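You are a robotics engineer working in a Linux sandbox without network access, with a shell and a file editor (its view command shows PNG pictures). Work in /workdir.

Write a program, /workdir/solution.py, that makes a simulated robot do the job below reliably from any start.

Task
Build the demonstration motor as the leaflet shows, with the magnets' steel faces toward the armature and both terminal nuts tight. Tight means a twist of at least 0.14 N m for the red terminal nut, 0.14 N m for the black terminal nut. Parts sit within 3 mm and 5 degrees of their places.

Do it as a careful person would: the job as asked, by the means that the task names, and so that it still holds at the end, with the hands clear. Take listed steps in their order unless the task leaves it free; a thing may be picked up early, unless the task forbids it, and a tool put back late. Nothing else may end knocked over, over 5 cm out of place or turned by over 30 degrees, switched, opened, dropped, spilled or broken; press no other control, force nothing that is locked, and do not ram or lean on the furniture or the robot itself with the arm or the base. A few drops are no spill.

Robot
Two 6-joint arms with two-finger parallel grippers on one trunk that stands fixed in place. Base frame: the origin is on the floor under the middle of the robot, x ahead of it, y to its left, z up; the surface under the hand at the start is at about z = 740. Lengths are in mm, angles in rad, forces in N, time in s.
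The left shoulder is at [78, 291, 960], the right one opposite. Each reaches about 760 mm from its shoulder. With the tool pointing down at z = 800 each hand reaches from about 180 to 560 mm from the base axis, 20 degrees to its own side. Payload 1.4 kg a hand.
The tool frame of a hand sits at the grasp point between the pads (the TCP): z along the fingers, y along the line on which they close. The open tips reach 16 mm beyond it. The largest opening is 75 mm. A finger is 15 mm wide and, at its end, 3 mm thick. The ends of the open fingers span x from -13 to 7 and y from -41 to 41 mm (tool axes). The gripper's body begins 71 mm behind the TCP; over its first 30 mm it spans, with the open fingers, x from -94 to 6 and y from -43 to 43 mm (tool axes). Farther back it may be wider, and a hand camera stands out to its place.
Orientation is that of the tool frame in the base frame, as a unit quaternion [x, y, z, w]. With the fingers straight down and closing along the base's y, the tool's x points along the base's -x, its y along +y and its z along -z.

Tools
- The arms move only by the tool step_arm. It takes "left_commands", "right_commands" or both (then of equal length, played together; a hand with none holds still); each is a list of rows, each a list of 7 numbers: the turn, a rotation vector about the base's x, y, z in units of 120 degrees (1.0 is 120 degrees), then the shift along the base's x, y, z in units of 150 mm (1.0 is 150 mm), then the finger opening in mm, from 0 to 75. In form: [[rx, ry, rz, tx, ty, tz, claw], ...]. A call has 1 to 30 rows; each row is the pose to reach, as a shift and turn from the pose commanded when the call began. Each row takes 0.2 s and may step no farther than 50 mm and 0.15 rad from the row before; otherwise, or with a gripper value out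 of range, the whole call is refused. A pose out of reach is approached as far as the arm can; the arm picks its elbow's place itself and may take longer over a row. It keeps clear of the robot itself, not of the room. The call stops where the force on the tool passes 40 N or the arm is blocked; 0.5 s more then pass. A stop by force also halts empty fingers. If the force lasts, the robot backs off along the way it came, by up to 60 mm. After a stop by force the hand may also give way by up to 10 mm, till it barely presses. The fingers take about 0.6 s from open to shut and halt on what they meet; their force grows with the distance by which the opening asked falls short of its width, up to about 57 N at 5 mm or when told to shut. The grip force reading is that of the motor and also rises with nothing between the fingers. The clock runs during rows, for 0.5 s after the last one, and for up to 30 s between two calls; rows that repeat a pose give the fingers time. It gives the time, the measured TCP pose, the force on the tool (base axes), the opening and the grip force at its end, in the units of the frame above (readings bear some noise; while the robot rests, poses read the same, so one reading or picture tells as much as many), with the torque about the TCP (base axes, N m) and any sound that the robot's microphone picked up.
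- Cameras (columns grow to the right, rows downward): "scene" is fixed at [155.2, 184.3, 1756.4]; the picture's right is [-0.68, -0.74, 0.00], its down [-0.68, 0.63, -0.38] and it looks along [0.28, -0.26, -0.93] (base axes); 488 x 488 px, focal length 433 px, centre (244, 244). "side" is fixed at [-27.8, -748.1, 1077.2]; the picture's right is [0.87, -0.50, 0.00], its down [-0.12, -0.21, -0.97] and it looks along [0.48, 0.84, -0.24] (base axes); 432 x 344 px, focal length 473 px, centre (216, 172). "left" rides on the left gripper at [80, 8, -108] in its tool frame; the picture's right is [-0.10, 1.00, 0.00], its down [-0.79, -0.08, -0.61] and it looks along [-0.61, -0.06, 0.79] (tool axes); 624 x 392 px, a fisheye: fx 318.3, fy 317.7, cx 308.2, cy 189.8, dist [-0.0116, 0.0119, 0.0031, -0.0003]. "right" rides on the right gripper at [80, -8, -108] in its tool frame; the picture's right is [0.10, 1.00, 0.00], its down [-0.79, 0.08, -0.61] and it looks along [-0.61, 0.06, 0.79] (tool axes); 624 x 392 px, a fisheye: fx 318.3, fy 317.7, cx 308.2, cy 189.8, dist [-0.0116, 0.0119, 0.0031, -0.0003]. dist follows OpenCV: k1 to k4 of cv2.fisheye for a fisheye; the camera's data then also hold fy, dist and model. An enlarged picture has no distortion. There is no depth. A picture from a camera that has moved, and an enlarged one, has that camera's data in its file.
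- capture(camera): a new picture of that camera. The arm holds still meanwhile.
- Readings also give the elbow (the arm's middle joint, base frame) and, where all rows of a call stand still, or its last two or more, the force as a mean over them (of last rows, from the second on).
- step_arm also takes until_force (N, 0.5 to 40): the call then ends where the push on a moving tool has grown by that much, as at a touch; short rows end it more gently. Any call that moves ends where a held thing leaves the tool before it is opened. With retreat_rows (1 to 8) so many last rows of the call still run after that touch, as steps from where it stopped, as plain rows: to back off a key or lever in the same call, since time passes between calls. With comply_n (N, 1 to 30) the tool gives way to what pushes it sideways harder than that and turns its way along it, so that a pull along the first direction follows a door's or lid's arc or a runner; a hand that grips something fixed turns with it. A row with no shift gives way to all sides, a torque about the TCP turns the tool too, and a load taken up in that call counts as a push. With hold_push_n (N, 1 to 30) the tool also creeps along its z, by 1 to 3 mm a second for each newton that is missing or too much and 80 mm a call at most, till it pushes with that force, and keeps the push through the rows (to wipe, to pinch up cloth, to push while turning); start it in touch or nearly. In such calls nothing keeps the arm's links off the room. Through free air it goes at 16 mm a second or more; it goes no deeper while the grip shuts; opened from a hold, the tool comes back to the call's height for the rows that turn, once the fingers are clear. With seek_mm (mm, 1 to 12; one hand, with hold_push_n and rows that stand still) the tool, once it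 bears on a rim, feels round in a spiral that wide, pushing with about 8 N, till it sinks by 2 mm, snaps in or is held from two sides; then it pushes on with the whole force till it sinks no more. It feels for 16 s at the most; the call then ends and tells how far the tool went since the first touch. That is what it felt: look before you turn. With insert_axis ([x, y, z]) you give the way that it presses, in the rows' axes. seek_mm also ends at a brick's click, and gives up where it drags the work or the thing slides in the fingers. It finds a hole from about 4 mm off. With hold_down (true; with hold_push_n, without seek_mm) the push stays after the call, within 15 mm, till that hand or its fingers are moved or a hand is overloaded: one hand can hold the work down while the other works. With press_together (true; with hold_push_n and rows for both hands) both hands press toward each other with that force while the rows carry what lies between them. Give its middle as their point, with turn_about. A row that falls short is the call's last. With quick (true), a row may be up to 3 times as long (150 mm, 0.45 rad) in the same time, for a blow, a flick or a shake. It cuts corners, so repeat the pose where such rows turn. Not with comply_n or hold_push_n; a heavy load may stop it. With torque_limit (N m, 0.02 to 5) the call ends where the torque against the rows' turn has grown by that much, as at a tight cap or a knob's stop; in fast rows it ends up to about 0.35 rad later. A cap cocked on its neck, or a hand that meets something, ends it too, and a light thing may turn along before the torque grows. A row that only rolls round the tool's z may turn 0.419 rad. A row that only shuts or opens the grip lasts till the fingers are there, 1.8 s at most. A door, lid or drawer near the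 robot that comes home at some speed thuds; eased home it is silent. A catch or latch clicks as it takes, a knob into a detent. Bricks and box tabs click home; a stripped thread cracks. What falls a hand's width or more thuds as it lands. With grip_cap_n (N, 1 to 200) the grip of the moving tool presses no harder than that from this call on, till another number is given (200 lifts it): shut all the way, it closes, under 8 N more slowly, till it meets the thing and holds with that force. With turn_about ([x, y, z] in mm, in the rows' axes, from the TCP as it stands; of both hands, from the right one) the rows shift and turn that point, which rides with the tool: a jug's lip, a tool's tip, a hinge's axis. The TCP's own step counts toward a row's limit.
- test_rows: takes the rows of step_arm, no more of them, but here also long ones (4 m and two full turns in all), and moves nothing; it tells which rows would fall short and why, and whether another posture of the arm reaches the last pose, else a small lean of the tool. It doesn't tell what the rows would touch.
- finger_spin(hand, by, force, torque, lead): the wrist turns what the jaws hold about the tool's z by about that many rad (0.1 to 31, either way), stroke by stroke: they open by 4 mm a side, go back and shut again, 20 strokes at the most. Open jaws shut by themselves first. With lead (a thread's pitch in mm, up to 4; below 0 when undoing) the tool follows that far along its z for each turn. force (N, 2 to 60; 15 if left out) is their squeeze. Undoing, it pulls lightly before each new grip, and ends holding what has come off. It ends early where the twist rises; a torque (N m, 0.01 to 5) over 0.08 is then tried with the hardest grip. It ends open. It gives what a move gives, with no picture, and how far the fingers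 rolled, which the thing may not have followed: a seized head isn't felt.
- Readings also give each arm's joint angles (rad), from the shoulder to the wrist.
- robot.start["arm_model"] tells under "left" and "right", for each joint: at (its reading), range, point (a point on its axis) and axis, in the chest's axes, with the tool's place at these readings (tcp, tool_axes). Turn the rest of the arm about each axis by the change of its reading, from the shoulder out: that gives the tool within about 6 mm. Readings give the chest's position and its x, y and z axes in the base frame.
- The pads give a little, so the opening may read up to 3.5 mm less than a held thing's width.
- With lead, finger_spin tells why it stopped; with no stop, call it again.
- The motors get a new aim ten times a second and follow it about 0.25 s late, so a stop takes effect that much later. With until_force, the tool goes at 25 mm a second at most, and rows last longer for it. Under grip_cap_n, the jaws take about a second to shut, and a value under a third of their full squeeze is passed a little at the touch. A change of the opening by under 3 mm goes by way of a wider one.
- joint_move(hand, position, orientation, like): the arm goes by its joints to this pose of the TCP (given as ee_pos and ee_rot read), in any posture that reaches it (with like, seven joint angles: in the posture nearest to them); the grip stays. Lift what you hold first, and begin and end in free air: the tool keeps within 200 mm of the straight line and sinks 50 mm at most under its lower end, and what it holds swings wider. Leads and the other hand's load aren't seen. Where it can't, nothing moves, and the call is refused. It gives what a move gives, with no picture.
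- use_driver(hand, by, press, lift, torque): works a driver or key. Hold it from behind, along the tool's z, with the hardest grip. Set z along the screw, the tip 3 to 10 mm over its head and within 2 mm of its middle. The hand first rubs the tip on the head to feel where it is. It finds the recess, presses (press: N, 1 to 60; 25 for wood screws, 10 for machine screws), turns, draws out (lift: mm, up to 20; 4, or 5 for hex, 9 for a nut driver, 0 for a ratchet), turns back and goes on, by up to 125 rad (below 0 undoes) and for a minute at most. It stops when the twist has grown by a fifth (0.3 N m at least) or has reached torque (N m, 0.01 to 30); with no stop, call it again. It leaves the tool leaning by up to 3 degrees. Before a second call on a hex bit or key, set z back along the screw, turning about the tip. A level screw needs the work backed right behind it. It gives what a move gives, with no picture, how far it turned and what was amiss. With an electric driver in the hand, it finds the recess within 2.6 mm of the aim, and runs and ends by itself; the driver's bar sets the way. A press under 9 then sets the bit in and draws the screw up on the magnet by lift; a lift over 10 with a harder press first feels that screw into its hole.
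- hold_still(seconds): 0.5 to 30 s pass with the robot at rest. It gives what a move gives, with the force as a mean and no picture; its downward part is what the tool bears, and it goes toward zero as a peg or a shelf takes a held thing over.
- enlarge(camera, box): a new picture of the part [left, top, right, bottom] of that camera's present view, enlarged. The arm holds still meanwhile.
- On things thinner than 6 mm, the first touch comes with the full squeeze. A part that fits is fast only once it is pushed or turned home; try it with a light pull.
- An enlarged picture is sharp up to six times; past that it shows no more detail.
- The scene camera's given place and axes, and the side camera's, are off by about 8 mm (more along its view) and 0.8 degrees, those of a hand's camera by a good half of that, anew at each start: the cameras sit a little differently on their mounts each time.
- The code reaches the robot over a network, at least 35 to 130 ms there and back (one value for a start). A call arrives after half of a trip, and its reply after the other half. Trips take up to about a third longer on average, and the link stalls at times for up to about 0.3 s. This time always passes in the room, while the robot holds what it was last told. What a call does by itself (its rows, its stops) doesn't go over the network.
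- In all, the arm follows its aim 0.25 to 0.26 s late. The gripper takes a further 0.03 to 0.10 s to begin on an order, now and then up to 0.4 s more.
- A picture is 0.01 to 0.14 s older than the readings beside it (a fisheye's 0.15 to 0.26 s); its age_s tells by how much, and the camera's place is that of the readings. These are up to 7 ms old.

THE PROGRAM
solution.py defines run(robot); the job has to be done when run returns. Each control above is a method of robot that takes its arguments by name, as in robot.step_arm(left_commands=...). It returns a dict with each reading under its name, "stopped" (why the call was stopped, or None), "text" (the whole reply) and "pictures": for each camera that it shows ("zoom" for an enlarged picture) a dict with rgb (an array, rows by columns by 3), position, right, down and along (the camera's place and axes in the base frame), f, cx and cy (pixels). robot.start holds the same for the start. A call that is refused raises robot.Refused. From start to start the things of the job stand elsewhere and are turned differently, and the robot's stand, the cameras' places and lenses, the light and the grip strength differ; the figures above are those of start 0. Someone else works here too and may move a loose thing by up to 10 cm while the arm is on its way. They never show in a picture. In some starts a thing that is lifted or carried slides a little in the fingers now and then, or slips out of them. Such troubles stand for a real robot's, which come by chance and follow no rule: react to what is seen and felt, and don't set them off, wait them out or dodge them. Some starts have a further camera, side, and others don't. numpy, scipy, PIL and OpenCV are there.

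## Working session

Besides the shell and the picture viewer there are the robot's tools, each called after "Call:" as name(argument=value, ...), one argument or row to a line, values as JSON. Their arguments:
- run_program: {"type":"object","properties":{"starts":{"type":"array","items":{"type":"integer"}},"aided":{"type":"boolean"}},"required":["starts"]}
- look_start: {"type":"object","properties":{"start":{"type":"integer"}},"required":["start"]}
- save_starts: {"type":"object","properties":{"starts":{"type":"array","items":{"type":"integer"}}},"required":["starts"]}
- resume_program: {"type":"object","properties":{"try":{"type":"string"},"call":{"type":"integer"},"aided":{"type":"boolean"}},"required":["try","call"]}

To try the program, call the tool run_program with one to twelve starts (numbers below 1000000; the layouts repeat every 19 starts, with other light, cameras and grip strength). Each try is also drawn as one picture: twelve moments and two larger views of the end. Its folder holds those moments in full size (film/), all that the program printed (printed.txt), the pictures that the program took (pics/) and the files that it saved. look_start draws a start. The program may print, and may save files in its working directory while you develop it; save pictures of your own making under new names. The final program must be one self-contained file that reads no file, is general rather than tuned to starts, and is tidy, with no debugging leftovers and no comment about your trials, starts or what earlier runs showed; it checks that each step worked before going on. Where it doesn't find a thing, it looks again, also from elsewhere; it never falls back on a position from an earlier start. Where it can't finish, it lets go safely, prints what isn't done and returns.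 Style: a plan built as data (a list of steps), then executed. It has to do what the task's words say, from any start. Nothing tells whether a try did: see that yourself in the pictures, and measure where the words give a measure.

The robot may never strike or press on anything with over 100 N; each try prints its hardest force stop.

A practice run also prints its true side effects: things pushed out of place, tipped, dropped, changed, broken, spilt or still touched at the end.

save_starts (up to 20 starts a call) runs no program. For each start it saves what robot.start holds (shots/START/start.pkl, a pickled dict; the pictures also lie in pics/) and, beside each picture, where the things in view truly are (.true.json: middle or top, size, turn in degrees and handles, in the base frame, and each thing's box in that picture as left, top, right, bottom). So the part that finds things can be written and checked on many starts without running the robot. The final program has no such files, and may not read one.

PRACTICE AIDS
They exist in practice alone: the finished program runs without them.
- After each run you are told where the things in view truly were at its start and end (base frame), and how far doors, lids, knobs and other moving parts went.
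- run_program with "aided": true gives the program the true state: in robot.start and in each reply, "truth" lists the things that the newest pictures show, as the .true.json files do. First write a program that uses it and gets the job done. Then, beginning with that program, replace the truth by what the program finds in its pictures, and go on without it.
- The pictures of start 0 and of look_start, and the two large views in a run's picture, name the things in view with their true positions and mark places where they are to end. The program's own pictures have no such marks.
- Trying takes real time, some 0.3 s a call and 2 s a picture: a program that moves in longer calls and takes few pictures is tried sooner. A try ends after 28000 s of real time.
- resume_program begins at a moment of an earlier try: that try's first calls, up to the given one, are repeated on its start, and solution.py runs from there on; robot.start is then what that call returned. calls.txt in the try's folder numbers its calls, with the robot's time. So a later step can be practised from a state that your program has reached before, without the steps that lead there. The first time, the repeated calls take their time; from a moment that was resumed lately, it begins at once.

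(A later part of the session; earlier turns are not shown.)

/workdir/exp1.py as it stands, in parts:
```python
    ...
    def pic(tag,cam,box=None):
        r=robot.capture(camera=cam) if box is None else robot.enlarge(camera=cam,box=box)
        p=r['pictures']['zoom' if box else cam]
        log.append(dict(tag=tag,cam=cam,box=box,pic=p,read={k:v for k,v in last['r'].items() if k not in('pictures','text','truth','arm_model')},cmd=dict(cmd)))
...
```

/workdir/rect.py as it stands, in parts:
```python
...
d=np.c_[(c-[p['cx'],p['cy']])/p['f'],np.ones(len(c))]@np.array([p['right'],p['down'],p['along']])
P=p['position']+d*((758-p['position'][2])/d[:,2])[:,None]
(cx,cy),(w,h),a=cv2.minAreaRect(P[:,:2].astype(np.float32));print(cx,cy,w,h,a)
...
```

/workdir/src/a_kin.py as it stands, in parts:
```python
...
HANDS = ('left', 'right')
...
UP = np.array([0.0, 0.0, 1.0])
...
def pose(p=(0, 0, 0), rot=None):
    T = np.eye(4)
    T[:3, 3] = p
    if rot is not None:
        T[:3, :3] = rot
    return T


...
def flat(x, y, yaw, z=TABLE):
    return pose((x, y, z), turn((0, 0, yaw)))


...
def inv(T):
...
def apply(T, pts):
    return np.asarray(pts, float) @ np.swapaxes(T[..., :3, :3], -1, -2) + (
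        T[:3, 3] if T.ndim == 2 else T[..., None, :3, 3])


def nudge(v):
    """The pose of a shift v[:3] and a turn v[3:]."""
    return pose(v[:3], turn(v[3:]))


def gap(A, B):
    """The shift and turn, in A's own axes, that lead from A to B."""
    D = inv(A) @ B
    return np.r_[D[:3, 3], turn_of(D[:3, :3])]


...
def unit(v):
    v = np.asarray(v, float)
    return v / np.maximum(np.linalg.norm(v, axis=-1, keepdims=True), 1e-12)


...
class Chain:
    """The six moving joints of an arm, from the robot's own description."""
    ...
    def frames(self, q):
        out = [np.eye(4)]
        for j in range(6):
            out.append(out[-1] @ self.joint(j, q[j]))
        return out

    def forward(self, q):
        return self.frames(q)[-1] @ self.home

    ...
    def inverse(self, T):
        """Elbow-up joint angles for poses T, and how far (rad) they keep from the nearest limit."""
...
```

View /workdir/pics/m.png

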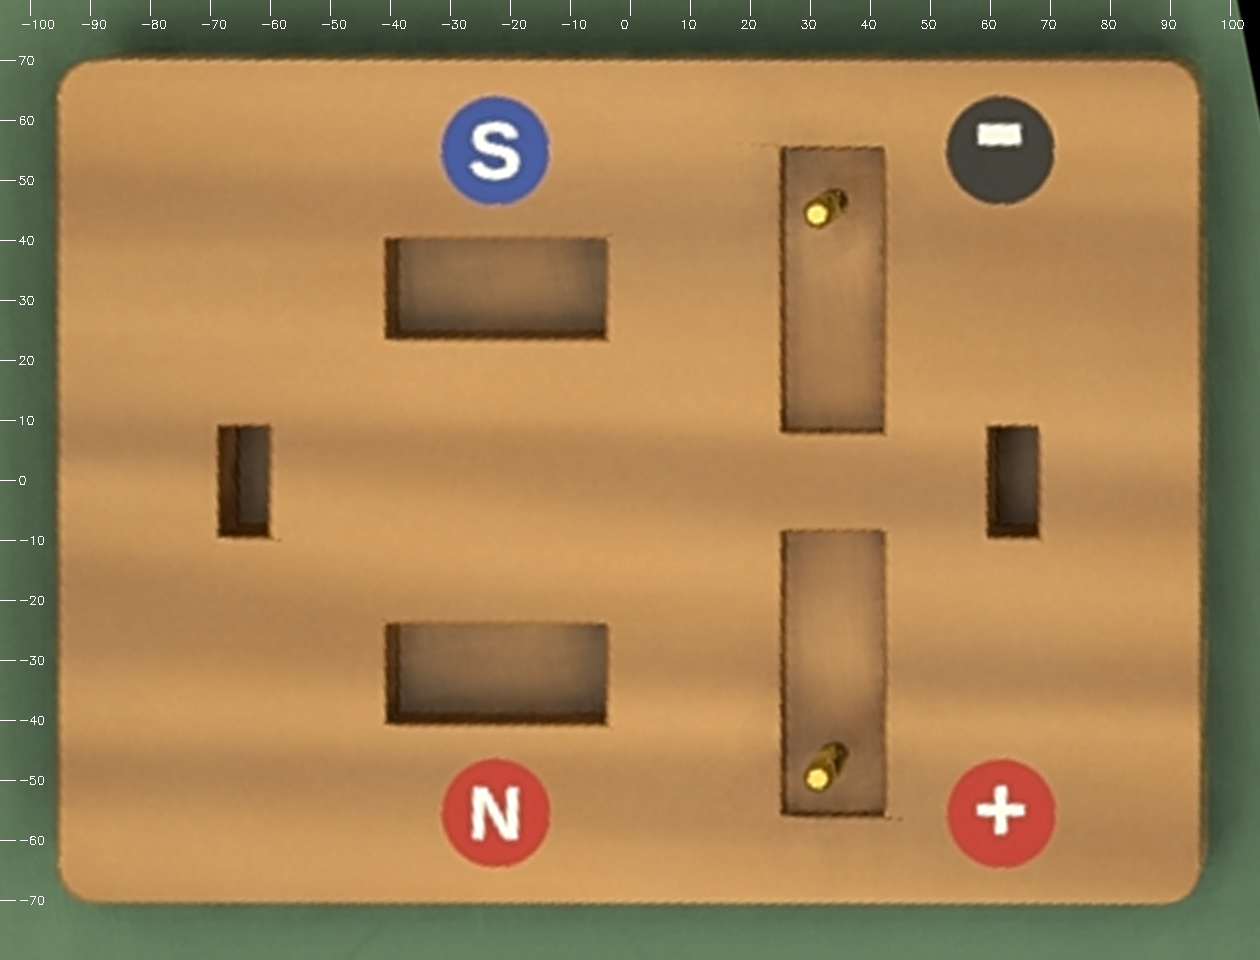

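```bash
cd /workdir; cat > src/b_shape.py <<'EOF'


# ----------------------------------------------------------------------------
# Shapes: unions of convex solids, with the edges that a camera can see on them
# ----------------------------------------------------------------------------

ALONG_X = np.array([[0.0, 0, 1], [1, 0, 0], [0, 1, 0]])
ALONG_Y = np.array([[0.0, 1, 0], [0, 0, 1], [1, 0, 0]])


def ring(radius, count=32, x=0.0, y=0.0):
    a = np.arange(count) * 2 * np.pi / count
    return np.c_[x + radius * np.cos(a), y + radius * np.sin(a)]


def oblong(x0, x1, y0, y1):
    return np.array([[x0, y0], [x1, y0], [x1, y1], [x0, y1]], float)


def rounded(half_x, half_y, radius):
    a = np.linspace(0, np.pi / 2, 5)
    return np.vstack([np.c_[sx * (half_x - radius) + radius * np.cos(a + k * np.pi / 2),
                            sy * (half_y - radius) + radius * np.sin(a + k * np.pi / 2)]
                      for k, (sx, sy) in enumerate(((1, 1), (-1, 1), (-1, -1), (1, -1)))])


class Shape:
    def __init__(self):
        self.solids, self.faces, self.lines, self.marks = [], [], [], []

    def solid(self, low, high, paint, edges=True):
        """A convex solid between two outlines with matching corners."""
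        n = len(low)
        middle = (low.mean(0) + high.mean(0)) / 2
        polygons = [np.array([low[i], low[(i + 1) % n], high[(i + 1) % n], high[i]]) for i in range(n)]
        polygons += [low, high]
        normals = []
        for polygon in polygons:
            normal = unit(np.cross(polygon, np.roll(polygon, -1, 0)).sum(0))
            normals.append(normal * np.sign(normal @ (polygon.mean(0) - middle)))
            self.faces.append((polygon, normals[-1], paint))
        corners = np.vstack([low, high])
        normals = np.array(normals)
        self.solids.append((normals, (corners @ normals.T).max(0), corners, paint))
        for i in range(n if edges else 0):
            j = (i + 1) % n
            self.lines += [(low[i], low[j], normals[i], normals[n], False),
                           (high[i], high[j], normals[i], normals[n + 1], False),
                           (low[j], high[j], normals[i], normals[j], False)]
        return self

    def prism(self, outline, z0, z1, paint, axes=np.eye(3), top=None, edges=True):
        top = outline if top is None else top
        return self.solid(np.c_[outline, np.full(len(outline), z0)] @ axes.T,
                          np.c_[top, np.full(len(top), z1)] @ axes.T, paint, edges)

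    def box(self, x0, x1, y0, y1, z0, z1, paint, edges=True):
        return self.prism(oblong(x0, x1, y0, y1), z0, z1, paint, edges=edges)

    def mark(self, outline, z, paint=None, facing=1.0):
        """An outline drawn on a level face: a label, or the rim of a hole."""
        points = np.c_[outline, np.full(len(outline), z)]
        self.lines += [(a, b, UP * facing, UP * facing, True) for a, b in zip(points, np.roll(points, -1, 0))]
        if paint:
            self.marks.append((points, UP * facing, paint))
        return self

    def paint_at(self, points):
        """For each point the index of the paint of the solid it lies in, or -1."""
        found = np.full(points.shape[:-1], -1)
        paints = [solid[3] for solid in self.solids]
        for normals, offsets, _, paint in self.solids:
            found[(points @ normals.T < offsets).all(-1)] = paints.index(paint)
        return found

    def finish(self):
        """Strews points along the edges, leaving out those hidden in or flush with a neighbour."""
        rows = []
        for a, b, n1, n2, drawn in self.lines:
            length = np.linalg.norm(b - a)
            count = max(1, int(length / 1.2))
            for s in (np.arange(count) + 0.5) / count:
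                if count < 4 or 0.9 < s * length < length - 0.9:
                    rows.append(np.r_[a + s * (b - a), (b - a) / length, n1, n2, drawn])
        rows = np.array(rows).reshape(-1, 13)
        p, t, n1, n2, drawn = rows[:, :3], rows[:, 3:6], rows[:, 6:9], rows[:, 9:12], rows[:, 12] > 0
        angles = (np.arange(8) + 0.5) * np.pi / 4
        around = n1[:, None] * np.cos(angles)[:, None] + np.cross(t, n1)[:, None] * np.sin(angles)[:, None]
        paints = self.paint_at(p[:, None] + 0.1 * around)
        filled = (paints >= 0).sum(1)
        one_paint = ((paints < 0) | (paints == paints.max(1, keepdims=True))).all(1)
        smooth = ((n1 * n2).sum(1) > 0.88) & ~drawn
        flush = (filled == 4) & one_paint & ((n1 * n2).sum(1) < 0.3)
        keep = drawn | ((filled < 7) & ~flush)
        self.p, self.t, self.n1, self.n2, self.smooth = (v[keep] for v in (p, t, n1, n2, smooth))
        self.corners = np.vstack([solid[2] for solid in self.solids])
        self.middle = (self.corners.min(0) + self.corners.max(0)) / 2
        self.radius = np.linalg.norm(self.corners - self.middle, axis=1).max()
        return self

    def hides(self, eye, points, grow=0.0):
        """Which of the points this shape hides from the eye (both in the shape's own axes)."""
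        hidden = np.zeros(len(points), bool)
        rays = points - eye
        for normals, offsets, _, _ in self.solids:
            room = offsets + grow - normals @ eye
            rate = rays @ normals.T
            reach = room / np.where(np.abs(rate) < 1e-9, 1e-9, rate)
            enter = np.where(rate <= -1e-9, reach, 0).max(1)
            leave = np.where(rate > -1e-9, reach, 1).min(1)
            hidden |= enter < np.minimum(leave, 1)
        return hidden

    def distance(self, points):
        """A lower bound of the distance from the points to the shape."""
        return np.min([(points @ normals.T - offsets).max(-1) for normals, offsets, _, _ in self.solids], 0)


# ----------------------------------------------------------------------------
# Pictures, and fitting a shape's edges to them
# ----------------------------------------------------------------------------

class Picture:
    """An enlarged (undistorted) picture; self.T is where its camera is thought to be."""

    def __init__(self, data):
        self.rgb = np.asarray(data['rgb'])
        self.f, self.centre = data['f'], np.array([data['cx'], data['cy']]) - 0.5
        axes = np.array([data['right'], data['down'], data['along']], float).T
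        self.told = pose(data['position'], Rotation.from_matrix(axes).as_matrix())
        self.T = self.told
        self.size = np.array(self.rgb.shape[1::-1])
        self.soft = cv2.GaussianBlur(self.rgb.astype(np.float32), (0, 0), 0.7)

    def project(self, points):
        return points[..., :2] / np.maximum(points[..., 2:], 1.0) * self.f + self.centre

    def pixel(self, points):
        return self.project(apply(inv(self.T), points))

    def shows(self, uv, margin=0):
        return ((uv >= margin) & (uv <= self.size - 1 - margin)).all(-1)

    def on_level(self, uv, z):
        rays = np.c_[(np.atleast_2d(uv) - self.centre) / self.f, np.ones(len(np.atleast_2d(uv)))] @ self.T[:3, :3].T
        return self.T[:3, 3] + rays * ((z - self.T[2, 3]) / np.minimum(rays[:, 2], -1e-3))[:, None]


def seen_edges(picture, shape, T, others=(), most=260):
    """The shape's edge points in view at pose T: indices, pixels, normals, and how a nudge moves them."""
    C = inv(picture.T) @ T
    eye = inv(C)[:3, 3]
    sight = unit(eye - shape.p)
    f1, f2 = (sight * shape.n1).sum(1), (sight * shape.n2).sum(1)
    keep = np.where(shape.smooth, f1 * f2 <= 0, np.maximum(f1, f2) > 0.03)
    ahead = apply(C, shape.p)
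    keep &= (ahead[:, 2] > 20) & picture.shows(picture.project(ahead), 4)
    keep &= np.abs((sight * shape.t).sum(1)) < 0.97
    index = np.flatnonzero(keep)
    index = index[~shape.hides(eye, shape.p[index] + 0.05 * sight[index], -0.04)]
    for other, place, grow in others:
        relative = inv(place) @ T
        index = index[~other.hides(apply(relative, eye), apply(relative, shape.p[index] + 0.3 * sight[index]), grow)]
    if len(index) > most:
        index = index[np.linspace(0, len(index) - 1, most).astype(int)]
    P = ahead[index]
    uv = picture.project(P)
    along = unit(picture.project(apply(C, shape.p[index] + 0.1 * shape.t[index])) - uv)
    normal = np.c_[-along[:, 1], along[:, 0]]
    slope = np.c_[normal, -(normal * P[:, :2]).sum(1) / P[:, 2]] * (picture.f / P[:, 2:]) @ C[:3, :3]
    return index, uv, normal, np.c_[slope, np.cross(shape.p[index], slope)]


def edge_strength(picture, uv, normal, reach, blur):
    """How strong an edge is met along each normal, at whole pixels from -reach to reach."""
    steps = np.arange(-reach - 1, reach + 2)
    along = np.c_[normal[:, 1], -normal[:, 0]]
    profile = 0
    for side in (-2.0, -1.0, 0.0, 1.0, 2.0):
        at = (uv + side * along)[:, None] + steps[:, None] * normal[:, None]
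        profile = profile + cv2.remap(picture.soft, at.astype(np.float32), None, cv2.INTER_LINEAR,
                                      borderMode=cv2.BORDER_REPLICATE) / 5
    if blur:
        profile = ndimage.gaussian_filter1d(profile, blur, axis=1, mode='nearest')
    change = np.linalg.norm(profile[:, 2:] - profile[:, :-2], axis=2) * (1 + blur / 2)
    level = ndimage.uniform_filter1d(np.linalg.norm(profile, axis=2), 9, axis=1)[:, 1:-1]
    return change, change / (level + 45)


def edge_peaks(picture, uv, normal, reach, blur):
    """The three best edges along each normal: their offsets in pixels, and their worth from 0 to 1."""
    change, strength = edge_strength(picture, uv, normal, reach, blur)
    left, mid, right = change[:, :-2], change[:, 1:-1], change[:, 2:]
    worth = strength[:, 1:-1] ** 2 / (strength[:, 1:-1] ** 2 + 0.07 ** 2)
    worth = np.where((mid >= left) & (mid > right), worth, 0)
    offset = np.arange(1 - reach, reach) + 0.5 * (left - right) / np.minimum(left - 2 * mid + right, -1e-6)
    best = np.argsort(-np.where(worth > 0, strength[:, 1:-1], 0), axis=1)[:, :3 if reach < 9 else 6]
    return np.take_along_axis(offset, best, 1), np.take_along_axis(worth, best, 1)


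class Fit:
    """A fitted pose T, its covariance, what the pictures alone tell, and the share of edges met."""

    def __init__(self, T, cov, info=None, share=0.0, count=0):
        self.T, self.cov, self.share, self.count = T, cov, share, count
        self.info = np.zeros((6, 6)) if info is None else info


def spread(shift, twist_deg):
    """A covariance from standard deviations (one or three each) in mm and degrees."""
    return np.diag(np.r_[np.broadcast_to(shift, 3), np.radians(np.broadcast_to(twist_deg, 3))] ** 2)


def carried(cov, T):
    """A covariance of nudges in one frame, as nudges in the frame that has pose T in it."""
    M = adjoint(inv(T))
    return M @ cov @ M.T


def adjoint(T):
    rot = T[:3, :3]
    return np.block([[rot, np.cross(T[:3, 3], rot.T).T], [np.zeros((3, 3)), rot]])


def search_edges(picture, shape, T, cov, others, rng):
    """The nudge, of those that the covariance allows, which lays most edges on edges in the picture."""
    _, uv, normal, slope = seen_edges(picture, shape, T, others, 170)
    if len(uv) < 12:
        return np.zeros(6)
    root = np.linalg.cholesky(cov + 1e-12 * np.eye(6))
    gain = slope @ root
    width = np.sqrt((gain ** 2).sum(1).mean())
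    reach = int(np.clip(3.5 * width, 5, 70))
    offset, worth = edge_peaks(picture, uv, normal, reach, 0.8)
    cells = np.arange(-reach, reach + 1)
    rows = np.arange(len(uv))

    def score(z, sigma):
        table = (worth[:, :, None] * np.exp(-0.5 * ((cells - offset[:, :, None]) / sigma) ** 2)).max(1)
        moved = np.clip(np.rint(z @ gain.T), -reach, reach).astype(int) + reach
        return table[rows, moved].mean(1) - 0.004 * (z ** 2).sum(1)

    def pull(z, sigma):
        miss = offset - (z @ gain.T)[:, :, None]
        weight = worth * np.exp(-0.5 * (miss / sigma) ** 2)
        best = weight.argmax(2)[..., None]
        miss, weight = np.take_along_axis(miss, best, 2)[..., 0], np.take_along_axis(weight, best, 2)[..., 0]
        weight = weight / (sigma ** 2 * 0.008 * len(uv))
        stiff = (gain.T * weight[:, None, :]) @ gain + np.eye(6)
        return z + np.linalg.solve(stiff, ((weight * miss) @ gain - z)[..., None])[..., 0]

    z = np.vstack([np.zeros(6), rng.normal(size=(2500, 6)) * 1.25])
    sigma = max(1.5, 0.25 * width)
    z = z[np.argsort(-score(z, sigma))[:60]]
    while True:
        for _ in range(4):
            z = pull(z, sigma)
        if sigma <= 1.0:
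            return root @ z[np.argmax(score(z, 1.0))]
        sigma = max(1.0, sigma * 0.6)


def fit_edges(picture, shape, start, cov, others=(), centre=None):
    """Fits the pose of a shape that is expected at centre with that covariance, beginning at start."""
    centre = start if centre is None else centre
    rng = np.random.default_rng(0)
    T = start @ nudge(search_edges(picture, shape, start, cov, others, rng))
    T = T @ nudge(search_edges(picture, shape, T, cov * 0.15, others, rng))
    prior = np.linalg.inv(cov + 1e-12 * np.eye(6))
    for sigma in (1.6, 1.0, 0.7):
        _, uv, normal, slope = seen_edges(picture, shape, T, others, 420)
        if len(uv) < 12:
            return Fit(centre, cov)
        offset, worth = edge_peaks(picture, uv, normal, 5, 0)
        step, off_centre = np.zeros(6), gap(centre, T)
        for _ in range(4):
            miss = offset - (slope @ step)[:, None]
            weight = worth / (1 + (miss / sigma) ** 2) ** 2
            best = weight.argmax(1)[:, None]
            miss, weight = np.take_along_axis(miss, best, 1)[:, 0], np.take_along_axis(weight, best, 1)[:, 0]
            scale = min(1.0, 60 / len(uv)) / 0.5 ** 2
            info = scale * (slope.T * weight) @ slope
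            step = step + np.linalg.solve(info + prior, scale * (weight * miss) @ slope - prior @ (off_centre + step))
        T = T @ nudge(step)
    met = (worth * (np.abs(offset - (slope @ step)[:, None]) < 1.3)).max(1)
    return Fit(T, np.linalg.inv(info + prior), info, float(met.mean()), len(uv))
EOF
cat > dev.py <<'EOF'
import sys,pickle,glob,time,os
src=''.join(open(f).read() for f in sorted(glob.glob('/workdir/src/*.py')))
exec(compile(src,'all','exec'),globals())
from PIL import Image
np.set_printoptions(precision=2,suppress=True,linewidth=170)
def draw(pic,items,k=1,others=(),crop=None):
    im=cv2.resize(pic.rgb,None,fx=k,fy=k,interpolation=cv2.INTER_CUBIC)
    for sh,T in items:
        _,uv,n,_=seen_edges(pic,sh,T,others,5000)
        for u in (uv+.5)*k-.5:
            x,y=int(round(u[0])),int(round(u[1]))
            im[y:y+(1 if k<2 else 2),x:x+(1 if k<2 else 2)]=(0,255,255)
    return im
def tile(ims,cols,out='/workdir/pics/m.png',size=None):
    if size: ims=[cv2.resize(i,(size,int(size*i.shape[0]/i.shape[1])),interpolation=cv2.INTER_AREA) for i in ims]
    h=max(i.shape[0] for i in ims);w=max(i.shape[1] for i in ims)
    W=np.zeros((h*((len(ims)+cols-1)//cols),w*cols,3),np.uint8)
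    for k,i in enumerate(ims): W[k//cols*h:k//cols*h+i.shape[0],k%cols*w:k%cols*w+i.shape[1]]=i
    Image.fromarray(W).save(out)
def rd(r,h): return pose(r[h+'_ee_pos'],Rotation.from_quat(r[h+'_ee_rot']).as_matrix())
EOF
cat > cal1.py <<'EOF'
from dev import *
G0=dict(H=18,hx=95,hy=70,rc=6,px=64,pw=4.3,pl=9.3,mx=-22,my=32,mw=18.5,ml=8.5,bx=34,by=32,bw=8.5,bl=23.5,dx1=-22,dx2=62,dy=55,dr=9,sy=46,sr=2,sh=41)
def make_base(g):
    s=Shape();H=g['H']
    s.prism(rounded(g['hx'],g['hy'],g['rc']),0,H,'wood')
    for k in (1,-1):
        s.mark(oblong(k*g['px']-g['pw'],k*g['px']+g['pw'],-g['pl'],g['pl']),H)
        s.mark(oblong(g['mx']-g['mw'],g['mx']+g['mw'],k*g['my']-g['ml'],k*g['my']+g['ml']),H)
        s.mark(oblong(g['bx']-g['bw'],g['bx']+g['bw'],k*g['by']-g['bl'],k*g['by']+g['bl']),H)
        s.mark(ring(g['dr'],32,g['dx1'],k*g['dy']),H);s.mark(ring(g['dr'],32,g['dx2'],k*g['dy']),H)
        s.prism(ring(g['sr'],16,g['bx'],k*g['sy']),H,g['sh'],'brass')
    return s.finish()
if __name__=='__main__':
  B=make_base(G0);print(len(B.p))
  for run in ('004_start7','004_start9'):
    am,things,log=pickle.load(open(f'runs/{run}/log.pkl','rb'))
    b=things[0];TB=flat(*b['centre'][:2],np.radians(b['yaw']))
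    ims=[];out=[]
    for i,e in enumerate(log):
        p=Picture(e['pic'])
        t=time.time()
        best=None
        if e['cam']=='scene': cov=spread((15,15,10),(1,1,2))
        else:
            cov=carried(spread(5,2.5),inv(p.T)@TB)+spread(8,1)
        starts=[TB]
        rng=np.random.default_rng(1)
        for k in range(12):
            st=TB if k==0 else TB@nudge(np.linalg.cholesky(cov)@rng.normal(size=6))
            f=fit_edges(p,B,st,cov,centre=TB)
            f2=fit_edges(p,B,f.T,spread(3,1.5))
            if best is None or f2.share>best.share: best=f2
            if best.share>.55: break
        out.append(best)
        if i%6==0: print(i,e['cam'],k,round(best.share,2),best.count,gap(TB,best.T)*[1,1,1,57.3,57.3,57.3],round(time.time()-t,1))
        if i%15==0: ims.append(draw(p,[(B,best.T)]))
    print(np.array([f.share for f in out]))
    pickle.dump([(f.T,f.cov,f.share) for f in out],open(f'runs/{run}/fits.pkl','wb'))
  tile(ims,3)
EOF
time python3 cal1.py
```

```text
2456
0 scene 0 0.92 420 [-24.49   4.18  -3.07  -0.14   1.54   0.83] 0.1
6 left 0 0.82 420 [ -8.64 -15.56   3.83  -2.     0.48   4.41] 0.1
12 left 0 0.82 420 [  3.71 -13.83   3.64  -3.73  -0.8    4.18] 0.1
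18 left 0 0.87 420 [13.36 -6.89  6.44 -1.97  0.73  4.52] 0.1
24 left 0 0.89 420 [  6.53 -15.87   6.46  -1.23   0.42   4.65] 0.1
30 left 0 0.83 420 [-7.87 -3.3   3.15 -0.9   0.74  4.28] 0.1
36 left 0 0.76 420 [ -0.78 -10.92   1.04  -1.09  -0.98   4.93] 0.1
42 left 0 0.75 420 [ -3.34 -12.36   0.62  -1.11  -0.85   4.66] 0.1
48 right 0 0.89 420 [-8.44 -6.24 -2.55 -0.89  2.54 -0.54] 0.1
54 right 0 0.83 420 [ 1.69 -4.64 -6.72 -0.66  2.44 -0.22] 0.1
60 right 0 0.85 420 [ 0.47 -6.97 -5.2  -0.14  2.79 -0.68] 0.1
66 right 0 0.87 420 [-4.2  -3.52 -6.86 -0.36  2.85 -0.22] 0.1
72 right 0 0.79 420 [-6.86  1.69 -8.7  -0.06  3.26 -0.22] 0.1
78 right 0 0.8 420 [-0.93 -3.67 -2.98 -0.56  2.79 -0.75] 0.1
84 right 0 0.79 420 [-1.86 -2.51 -2.84 -0.59  2.8  -0.58] 0.1
[0.92 0.8  0.88 0.76 0.89 0.87 0.82 0.85 0.9  0.87 0.84 0.87 0.82 0.86 0.83 0.89 0.75 0.84 0.87 0.9  0.82 0.81 0.8  0.83 0.89 0.81 0.88 0.78 0.8  0.84 0.83 0.75 0.73
 0.75 0.75 0.77 0.76 0.77 0.77 0.76 0.77 0.77 0.75 0.75 0.76 0.91 0.9  0.92 0.89 0.91 0.76 0.86 0.84 0.89 0.83 0.89 0.87 0.82 0.83 0.82 0.85 0.84 0.82 0.82 0.83 0.88
 0.87 0.8  0.85 0.84 0.91 0.81 0.79 0.88 0.91 0.77 0.77 0.78 0.8  0.8  0.79 0.77 0.8  0.74 0.79 0.81 0.8  0.79 0.8 ]
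0 scene 0 0.76 420 [16.54  0.52  3.3  -0.37 -0.97 -0.22] 0.1
6 left 0 0.8 420 [-10.22   3.66   4.21   0.23   0.2    1.88] 0.1
12 left 0 0.79 420 [-3.75  1.64  8.32  1.15  1.21  1.42] 0.1
18 left 0 0.87 420 [-5.76 -3.85  0.78  0.17  0.18  1.77] 0.1
24 left 0 0.86 420 [-5.51  1.43  6.3   0.37  1.    1.51] 0.1
30 left 0 0.79 420 [-0.88  6.1   2.54 -0.71  0.04  1.22] 0.1
36 left 0 0.75 420 [-3.74  1.11  5.88  0.02  1.25  1.23] 0.1
42 left 0 0.77 420 [-5.53  0.4   5.44 -0.01  1.23  1.4 ] 0.1
48 right 0 0.85 420 [ -2.62 -11.87   4.83  -1.55   0.67   0.19] 0.1
54 right 0 0.8 420 [-7.3  -5.04  9.99 -0.34  0.88  0.33] 0.1
60 right 0 0.78 420 [ 4.93  0.44  7.47 -0.23 -0.46  0.3 ] 0.1
66 right 0 0.84 420 [-8.93 -1.94  7.77 -0.34  1.07  0.15] 0.1
72 right 0 0.77 420 [ -5.24 -10.01  12.51  -1.04   1.19   0.2 ] 0.1
78 right 0 0.78 420 [-6.77 -5.71  6.03 -0.62  0.99  0.47] 0.1
84 right 0 0.77 420 [-6.28 -5.93  5.82 -0.57  0.89  0.51] 0.1
[0.76 0.86 0.88 0.75 0.79 0.8  0.8  0.79 0.88 0.85 0.85 0.89 0.79 0.79 0.81 0.89 0.82 0.89 0.87 0.82 0.81 0.84 0.81 0.82 0.86 0.82 0.85 0.77 0.87 0.74 0.79 0.75 0.75
 0.75 0.75 0.75 0.75 0.75 0.75 0.74 0.75 0.75 0.77 0.74 0.77 0.79 0.88 0.88 0.85 0.92 0.89 0.82 0.83 0.81 0.8  0.85 0.81 0.77 0.82 0.76 0.78 0.83 0.82 0.87 0.86 0.85
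 0.84 0.87 0.87 0.92 0.83 0.78 0.77 0.89 0.87 0.77 0.77 0.78 0.78 0.78 0.78 0.76 0.78 0.78 0.77 0.77 0.78 0.78 0.78]
real	0m13.329s
user	0m24.868s
sys	0m0.316s
```

View /workdir/pics/m.png

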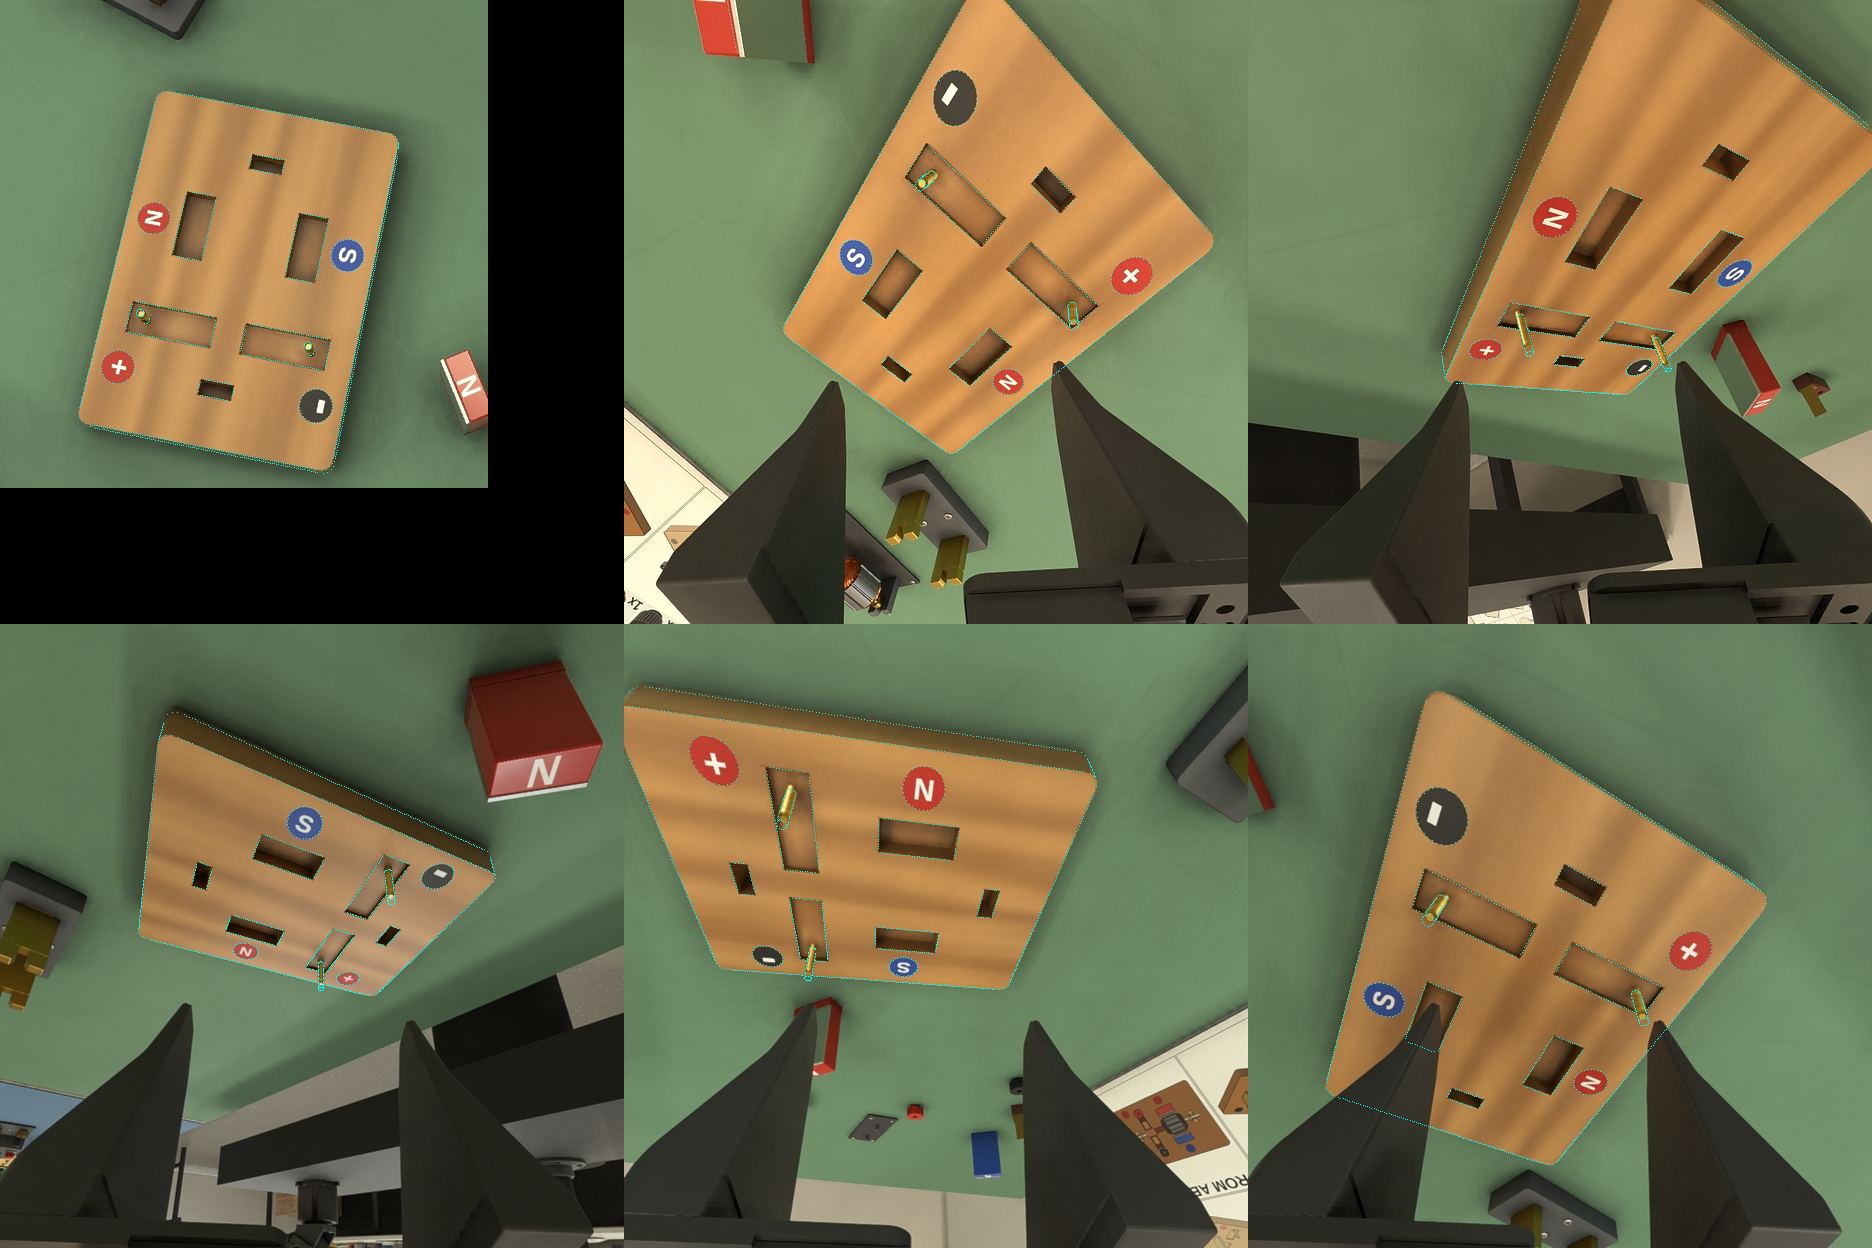

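```bash
cd /workdir; cat > geo.py <<'EOF'
from dev import *
def refine(make,g,free,views,iters=4,reach=6,pcov=None,verbose=True,sig0=3.0):
    """views: list of dict(pic,T,others,cov?)"""
    g=dict(g)
    for it in range(iters):
        for k in free: g[k]+=1e-7
        S=make(g);D=[]
        for k in free:
            for eps in (1e-4,-1e-4):
                S2=make({**g,k:g[k]+eps})
                if len(S2.p)==len(S.p): break
            D.append((S2.p-S.p)/eps if len(S2.p)==len(S.p) else 0*S.p)
        D=np.array(D)
        A=np.eye(len(free))*0.3;b=np.zeros(len(free));rs=[]
        sigma=max(0.7,sig0*0.6**it)
        for v in views:
            idx,uv,n,sl=seen_edges(v['pic'],S,v['T'],v.get('others',()),1500)
            if len(idx)<20: continue
            off,w=edge_peaks(v['pic'],uv,n,reach,0)
            wt=w/(1+(off/sigma)**2)**2;j=wt.argmax(1);r=off[np.arange(len(j)),j];wt=wt.max(1)
            Jg=np.einsum('knd,nd->nk',D[:,idx],sl[:,:3])
            Hpp=(sl.T*wt)@sl+np.linalg.inv(v.get('cov',spread(3,2)))*0.25;Hpg=(sl.T*wt)@Jg
            K=np.linalg.solve(Hpp,np.c_[Hpg,sl.T@(wt*r)])
            A+=(Jg.T*wt)@Jg-Hpg.T@K[:,:-1];b+=Jg.T@(wt*r)-Hpg.T@K[:,-1]
            v['K']=K;rs.append(r[wt>.2])
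        d=np.linalg.solve(A,b)
        for k,x in zip(free,d): g[k]+=x
        for v in views:
            if 'K' in v: v['T']=v['T']@nudge(v['K'][:,-1]-v['K'][:,:-1]@d)
    if verbose: print('rms',np.concatenate(rs).std().round(2),{k:round(float(g[k]),2) for k in free})
    return g
EOF
cat > cal2.py <<'EOF'
from geo import *
from cal1 import make_base,G0
views=[]
for run in ('004_start7','004_start9'):
    am,things,log=pickle.load(open(f'runs/{run}/log.pkl','rb'))
    fits=pickle.load(open(f'runs/{run}/fits.pkl','rb'))
    for e,f in zip(log,fits):
        if e['tag']=='base': views.append(dict(pic=Picture(e['pic']),T=f[0]@pose((0,0,-2))))
g=dict(G0,H=20)
g=refine(make_base,g,[k for k in g if k not in('px',)],views[::2],iters=8)
g=refine(make_base,g,[k for k in g if k not in('px',)],views[1::2],iters=8)
EOF
time python3 cal2.py
```

```text
rms 0.2 {'H': 19.46, 'hx': 94.94, 'hy': 70.02, 'rc': 6.21, 'pw': 4.3, 'pl': 9.3, 'mx': -21.99, 'my': 31.99, 'mw': 18.43, 'ml': 8.44, 'bx': 34.0, 'by': 31.83, 'bw': 8.75, 'bl': 23.81, 'dx1': -21.92, 'dx2': 62.12, 'dy': 55.05, 'dr': 8.99, 'sy': 46.12, 'sr': 2.32, 'sh': 40.22}
rms 0.19 {'H': 19.55, 'hx': 94.96, 'hy': 70.01, 'rc': 6.25, 'pw': 4.29, 'pl': 9.29, 'mx': -21.99, 'my': 32.0, 'mw': 18.41, 'ml': 8.43, 'bx': 34.02, 'by': 31.84, 'bw': 8.75, 'bl': 23.81, 'dx1': -21.93, 'dx2': 62.13, 'dy': 55.04, 'dr': 8.98, 'sy': 45.97, 'sr': 2.42, 'sh': 40.22}
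real	0m15.622s
user	0m15.123s
sys	0m0.640s
```

```bash
cd /workdir; cat > cal3.py <<'EOF'
from dev import *
from cal1 import make_base,G0
from scipy.optimize import least_squares
g=dict(G0,H=20,hx=95,rc=6,mw=18.4,ml=8.4,by=31.85,bw=8.75,bl=23.8,dx2=62.1,dx1=-21.95,dy=55.05,sr=2.4,sh=40.8)
B=make_base(g)
data={}
for run in ('004_start7','004_start9'):
    am,things,log=pickle.load(open(f'runs/{run}/log.pkl','rb'))
    fits=pickle.load(open(f'runs/{run}/fits.pkl','rb'))
    b=things[0];TB=flat(*b['centre'][:2],np.radians(b['yaw']))
    for h in HANDS:
        ch=Chain(am[h],np.array([0,0,960.]));rows=[]
        for e,f in zip(log,fits):
            if e['cam']!=h: continue
            p=Picture(e['pic']);F=fit_edges(p,B,f[0]@pose((0,0,-2)),spread(2,1))
            C=TB@inv(F.T)@p.T
            tool=rd(e['read'],h)
            rows.append(dict(tag=e['tag'],C=C,told=p.told,tool=tool,q=np.array(e['read'][h+'_joint angles'])[Chain.MOVING],cmd=e['cmd'][h],F=np.r_[e['read'][h+'_force'],e['read'][h+'_moment']],sd=np.sqrt(np.diag(F.cov))))
        data[run,h]=(ch,rows)
        M=np.array([gap(np.eye(4),inv(r['tool'])@r['told']) for r in rows]);print(h,M.mean(0).round(4).tolist(),M.std(0)*[1,1,1,57,57,57])
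        D=np.array([ch.inverse(r['tool'])[0]-r['q'] for r in rows]);print(np.degrees(D.mean(0)),np.degrees(D.std(0)),rows[3]['sd']*[1,1,1,57,57,57])
pickle.dump({k:v[1] for k,v in data.items()},open('cal.pkl','wb'))
EOF
python3 cal3.py
cat > cal4.py <<'EOF'
from dev import *
from scipy.optimize import least_squares
data=pickle.load(open('cal.pkl','rb'))
def grav(ch,q):
    fr=ch.frames(q);P=ch.points
    com=[(P[1]+P[2])/2,(P[2]+P[3])/2,P[4],P[5],P[5]+ch.home[:3,2]*50]
    m=[1.24,0.85,0.46,0.35,0.75]
    tau=np.zeros(6)
    for k in range(5):
        c=apply(fr[k+2],com[k])
        for j in range(k+2):
            tau[j]+=np.cross(fr[j][:3,:3]@ch.axes[j],c-apply(fr[j],P[j]))[2]*-9.81e-3*m[k]
    return tau
for (run,h),rows in data.items():
    am=pickle.load(open(f'shots/{run.split("start")[1]}/start.pkl','rb'))['arm_model']
    ch=Chain(am[h],np.array([0,0,960.]))
    mount=np.mean([gap(np.eye(4),inv(r['tool'])@r['told']) for r in rows],0);mount=nudge(mount)
    for r in rows:
        r['qq']=ch.inverse(r['told']@inv(mount))[0];r['tau']=grav(ch,r['qq']);r['e']=ch.inverse(r['cmd'])[0]-r['qq']
        r['fk']=inv(ch.forward(r['qq']))@r['told']
    def model(x,r,mode):
        d=x[12:18].copy()
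        if mode>=1: d+=x[18:24]*r['tau']
        if mode>=2: d+=x[24:30]*np.tanh(r['tau']/0.1)
        if mode>=3: d+=x[30:36]*np.tanh(r['e']/0.001)
        if mode>=4: d+=x[36:42]*(r['qq']-[.6,.8,1.2,1,1.57,0])
        return nudge(x[:6])@ch.forward(r['qq']+d)@r['fk']@nudge(x[6:12])
    print('=====',run,h)
    for mode in (0,1,2,3,4):
        def res(x):
            return np.r_[np.concatenate([gap(model(x,r,mode),r['C'])*[1,1,1,200,200,200] for r in rows]),x[:6]/[1,1,.3,.002,.002,.01]*.3,x[6:12]/[5,5,5,.01,.01,.01]*.3,x[12:]/.03*.3]
        s=least_squares(res,np.zeros(42),x_scale=np.r_[1,1,1,[.005]*3,1,1,1,[.005]*33],max_nfev=6)
        R=s.fun[:6*len(rows)].reshape(-1,6)*[1,1,1,.286,.286,.286]
        print(mode,'rms',R[:30].std(0),'small',R[30:].std(0))
        if mode in(1,3,4): print('   root',s.x[:6]*[1,1,1,57,57,57],'mount',s.x[6:12]*[1,1,1,57,57,57],'\n  ',np.degrees(s.x[12:]).reshape(-1,6)[:mode+1].round(2).tolist())
EOF
time python3 cal4.py
```

```text
left [79.4891, 7.9658, -107.6516, -0.4972, -0.5475, 1.6011] [0.31 0.37 0.2  0.05 0.06 0.04]
[-0.01  0.04 -0.08  0.04  0.01 -0.02] [0.04 0.07 0.11 0.11 0.05 0.05] [0.07 0.07 0.17 0.18 0.14 0.05]
right [79.8906, -7.7181, -108.0279, -0.5334, -0.4842, 1.4147] [0.16 0.22 0.18 0.06 0.05 0.05]
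[ 0.01 -0.03  0.03 -0.02 -0.01  0.  ] [0.04 0.06 0.09 0.08 0.06 0.07] [0.06 0.05 0.14 0.18 0.13 0.05]
left [79.5108, 7.8148, -107.642, -0.4962, -0.5474, 1.6019] [0.33 0.41 0.19 0.06 0.05 0.04]
[ 0.01  0.04 -0.08  0.03  0.   -0.02] [0.04 0.09 0.14 0.11 0.06 0.06] [0.09 0.26 0.18 0.1  0.11 0.11]
right [79.8292, -7.6418, -108.0389, -0.5335, -0.4838, 1.416] [0.23 0.25 0.18 0.05 0.05 0.04]
[ 0.01 -0.01  0.03  0.    0.01 -0.01] [0.04 0.06 0.08 0.07 0.05 0.06] [0.06 0.06 0.13 0.15 0.13 0.05]
===== 004_start7 left
0 rms [0.48 0.44 0.64 0.12 0.11 0.11] small [0.75 0.19 0.16 0.05 0.06 0.07]
1 rms [0.45 0.36 0.53 0.06 0.11 0.1 ] small [0.74 0.2  0.16 0.05 0.06 0.07]
   root [ 2.09  3.09 -0.62  0.08 -0.4  -2.25] mount [ 6.75 -2.08 -6.62 -0.16 -0.52 -0.05] 
   [[-1.82, -0.31, 0.91, 0.58, 0.23, -4.07], [0.0, 0.05, -0.01, 0.43, 0.91, 0.0]]
2 rms [0.44 0.36 0.51 0.06 0.1  0.1 ] small [0.74 0.2  0.16 0.06 0.06 0.07]
3 rms [0.32 0.32 0.48 0.05 0.07 0.06] small [0.34 0.16 0.18 0.03 0.04 0.04]
   root [ 2.09  3.15 -0.61  0.05 -0.4  -2.23] mount [ 6.7  -1.58 -6.93 -0.16 -0.51 -0.05] 
   [[-1.74, -0.07, 0.25, 0.14, 0.26, -4.04], [0.0, 0.05, 0.06, 0.26, 0.48, 0.0], [0.0, -0.07, 0.25, 0.51, 0.12, 0.0], [-0.1, -0.03, 0.0, -0.02, -0.01, -0.03]]
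4 rms [0.31 0.3  0.44 0.05 0.07 0.05] small [0.35 0.15 0.18 0.03 0.04 0.05]
   root [ 2.06  2.94 -0.52  0.03 -0.41 -2.26] mount [ 6.68 -1.03 -7.51 -0.18 -0.52 -0.06] 
   [[-1.72, 0.23, 0.28, -0.05, 0.28, -4.03], [0.0, 0.0, 0.04, 0.47, 0.84, 0.0], [-0.0, 0.23, 0.28, 0.53, 0.11, -0.0], [-0.09, -0.03, -0.0, -0.03, -0.01, -0.04], [-0.28, 0.2, 0.0, 0.35, 0.14, -0.02]]
===== 004_start7 right
0 rms [0.67 0.58 0.53 0.07 0.12 0.14] small [0.71 0.16 0.17 0.02 0.07 0.07]
1 rms [0.59 0.55 0.53 0.05 0.11 0.13] small [0.71 0.16 0.16 0.03 0.07 0.07]
   root [-0.3  -0.68 -0.32 -0.22 -0.41 -0.76] mount [-1.65  0.48 -6.67 -0.03 -0.11 -0.12] 
   [[0.69, -0.49, 0.93, -3.18, 0.73, -0.69], [0.0, 0.04, -0.03, 0.49, 0.4, 0.0]]
2 rms [0.58 0.56 0.51 0.04 0.11 0.13] small [0.71 0.16 0.16 0.03 0.07 0.07]
3 rms [0.47 0.25 0.22 0.04 0.07 0.07] small [0.42 0.14 0.13 0.02 0.04 0.05]
   root [-0.16 -0.49 -0.32 -0.17 -0.52 -0.49] mount [-1.69  1.04 -7.15 -0.05 -0.11 -0.11] 
   [[0.42, -0.07, 0.27, -3.31, 0.7, -0.68], [0.0, 0.03, 0.02, 0.31, 0.35, -0.0], [-0.0, -0.07, 0.27, 0.17, 0.06, -0.0], [-0.13, -0.02, -0.01, -0.01, -0.02, -0.03]]
4 rms [0.46 0.24 0.22 0.04 0.07 0.07] small [0.42 0.14 0.13 0.02 0.04 0.05]
   root [-0.16 -0.44 -0.31 -0.15 -0.55 -0.46] mount [-1.71  1.35 -7.4  -0.06 -0.1  -0.11] 
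   [[0.43, 0.28, -0.07, -3.26, 0.7, -0.67], [0.0, -0.02, 0.13, 0.13, 0.79, -0.0], [0.0, 0.28, -0.07, 0.19, 0.05, 0.0], [-0.12, -0.02, -0.01, -0.01, -0.02, -0.03], [-0.19, 0.31, 0.02, -0.09, 0.25, 0.02]]
===== 004_start9 left
0 rms [0.52 0.51 0.67 0.1  0.1  0.1 ] small [0.72 0.13 0.14 0.04 0.04 0.07]
1 rms [0.5  0.42 0.62 0.06 0.11 0.1 ] small [0.72 0.13 0.14 0.04 0.04 0.07]
   root [ 2.63  4.94 -0.43  0.27 -1.03 -2.33] mount [-3.8   0.62 -2.14  0.08 -0.34  0.17] 
   [[-3.3, 0.45, 0.93, -0.81, -1.88, -1.9], [-0.0, 0.05, -0.03, 0.33, 0.68, 0.0]]
2 rms [0.49 0.42 0.62 0.05 0.11 0.1 ] small [0.72 0.13 0.13 0.05 0.04 0.07]
3 rms [0.34 0.38 0.3  0.05 0.06 0.07] small [0.32 0.14 0.12 0.03 0.02 0.03]
   root [ 2.57  4.35 -0.41  0.18 -1.07 -2.43] mount [-3.86  1.57 -2.71  0.09 -0.33  0.17] 
   [[-3.32, 0.44, 0.01, -1.36, -1.83, -1.84], [0.0, 0.04, 0.1, 0.12, 0.55, -0.0], [-0.0, 0.44, 0.01, 0.67, 0.05, 0.0], [-0.13, -0.02, -0.01, -0.02, -0.04, -0.03]]
4 rms [0.34 0.36 0.26 0.05 0.06 0.07] small [0.29 0.14 0.12 0.03 0.02 0.03]
   root [ 2.58  4.58 -0.28  0.2  -1.05 -2.39] mount [-3.86  1.27 -2.29  0.08 -0.33  0.17] 
   [[-3.33, 0.36, 0.25, -1.51, -1.83, -1.85], [0.0, 0.04, 0.02, 0.38, 0.75, 0.0], [0.0, 0.36, 0.25, 0.71, 0.05, -0.0], [-0.15, -0.02, -0.01, -0.02, -0.04, -0.03], [0.22, -0.0, 0.04, 0.25, 0.17, 0.04]]
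===== 004_start9 right
0 rms [0.53 0.82 0.67 0.13 0.12 0.16] small [0.72 0.19 0.19 0.04 0.07 0.09]
1 rms [0.48 0.77 0.56 0.1  0.1  0.13] small [0.72 0.19 0.19 0.04 0.06 0.09]
   root [ 2.44 -4.87 -0.92 -0.08 -0.45  1.97] mount [ 1.9  -4.18 -1.87  0.42  0.38  0.32] 
   [[-1.68, -0.27, 0.8, -0.17, 0.36, 0.66], [0.0, 0.04, 0.01, 0.62, 0.85, 0.0]]
2 rms [0.48 0.77 0.55 0.08 0.11 0.12] small [0.72 0.19 0.19 0.04 0.06 0.09]
3 rms [0.26 0.46 0.28 0.06 0.06 0.05] small [0.12 0.15 0.18 0.03 0.03 0.03]
   root [ 2.46 -4.54 -0.99 -0.01 -0.52  2.04] mount [ 1.89 -3.37 -2.61  0.41  0.38  0.32] 
   [[-1.73, 0.16, 0.06, -0.2, 0.38, 0.67], [0.0, 0.02, 0.09, 0.26, 0.15, -0.0], [0.0, 0.16, 0.06, 0.16, 0.15, 0.0], [-0.16, -0.01, 0.02, -0.0, -0.06, -0.03]]
4 rms [0.27 0.42 0.28 0.06 0.06 0.05] small [0.12 0.15 0.18 0.03 0.03 0.03]
   root [ 2.45 -5.09 -0.65 -0.03 -0.51  1.92] mount [ 1.91 -3.64 -2.35  0.4   0.38  0.32] 
   [[-1.61, 0.93, -0.62, -0.04, 0.37, 0.67], [0.0, -0.12, 0.32, -0.13, 0.22, 0.0], [0.0, 0.93, -0.62, 0.18, 0.15, -0.0], [-0.16, -0.01, 0.02, -0.0, -0.06, -0.03], [0.02, 1.0, 0.19, -0.1, 0.06, 0.01]]
real	0m26.112s
user	0m36.451s
sys	0m0.062s
```

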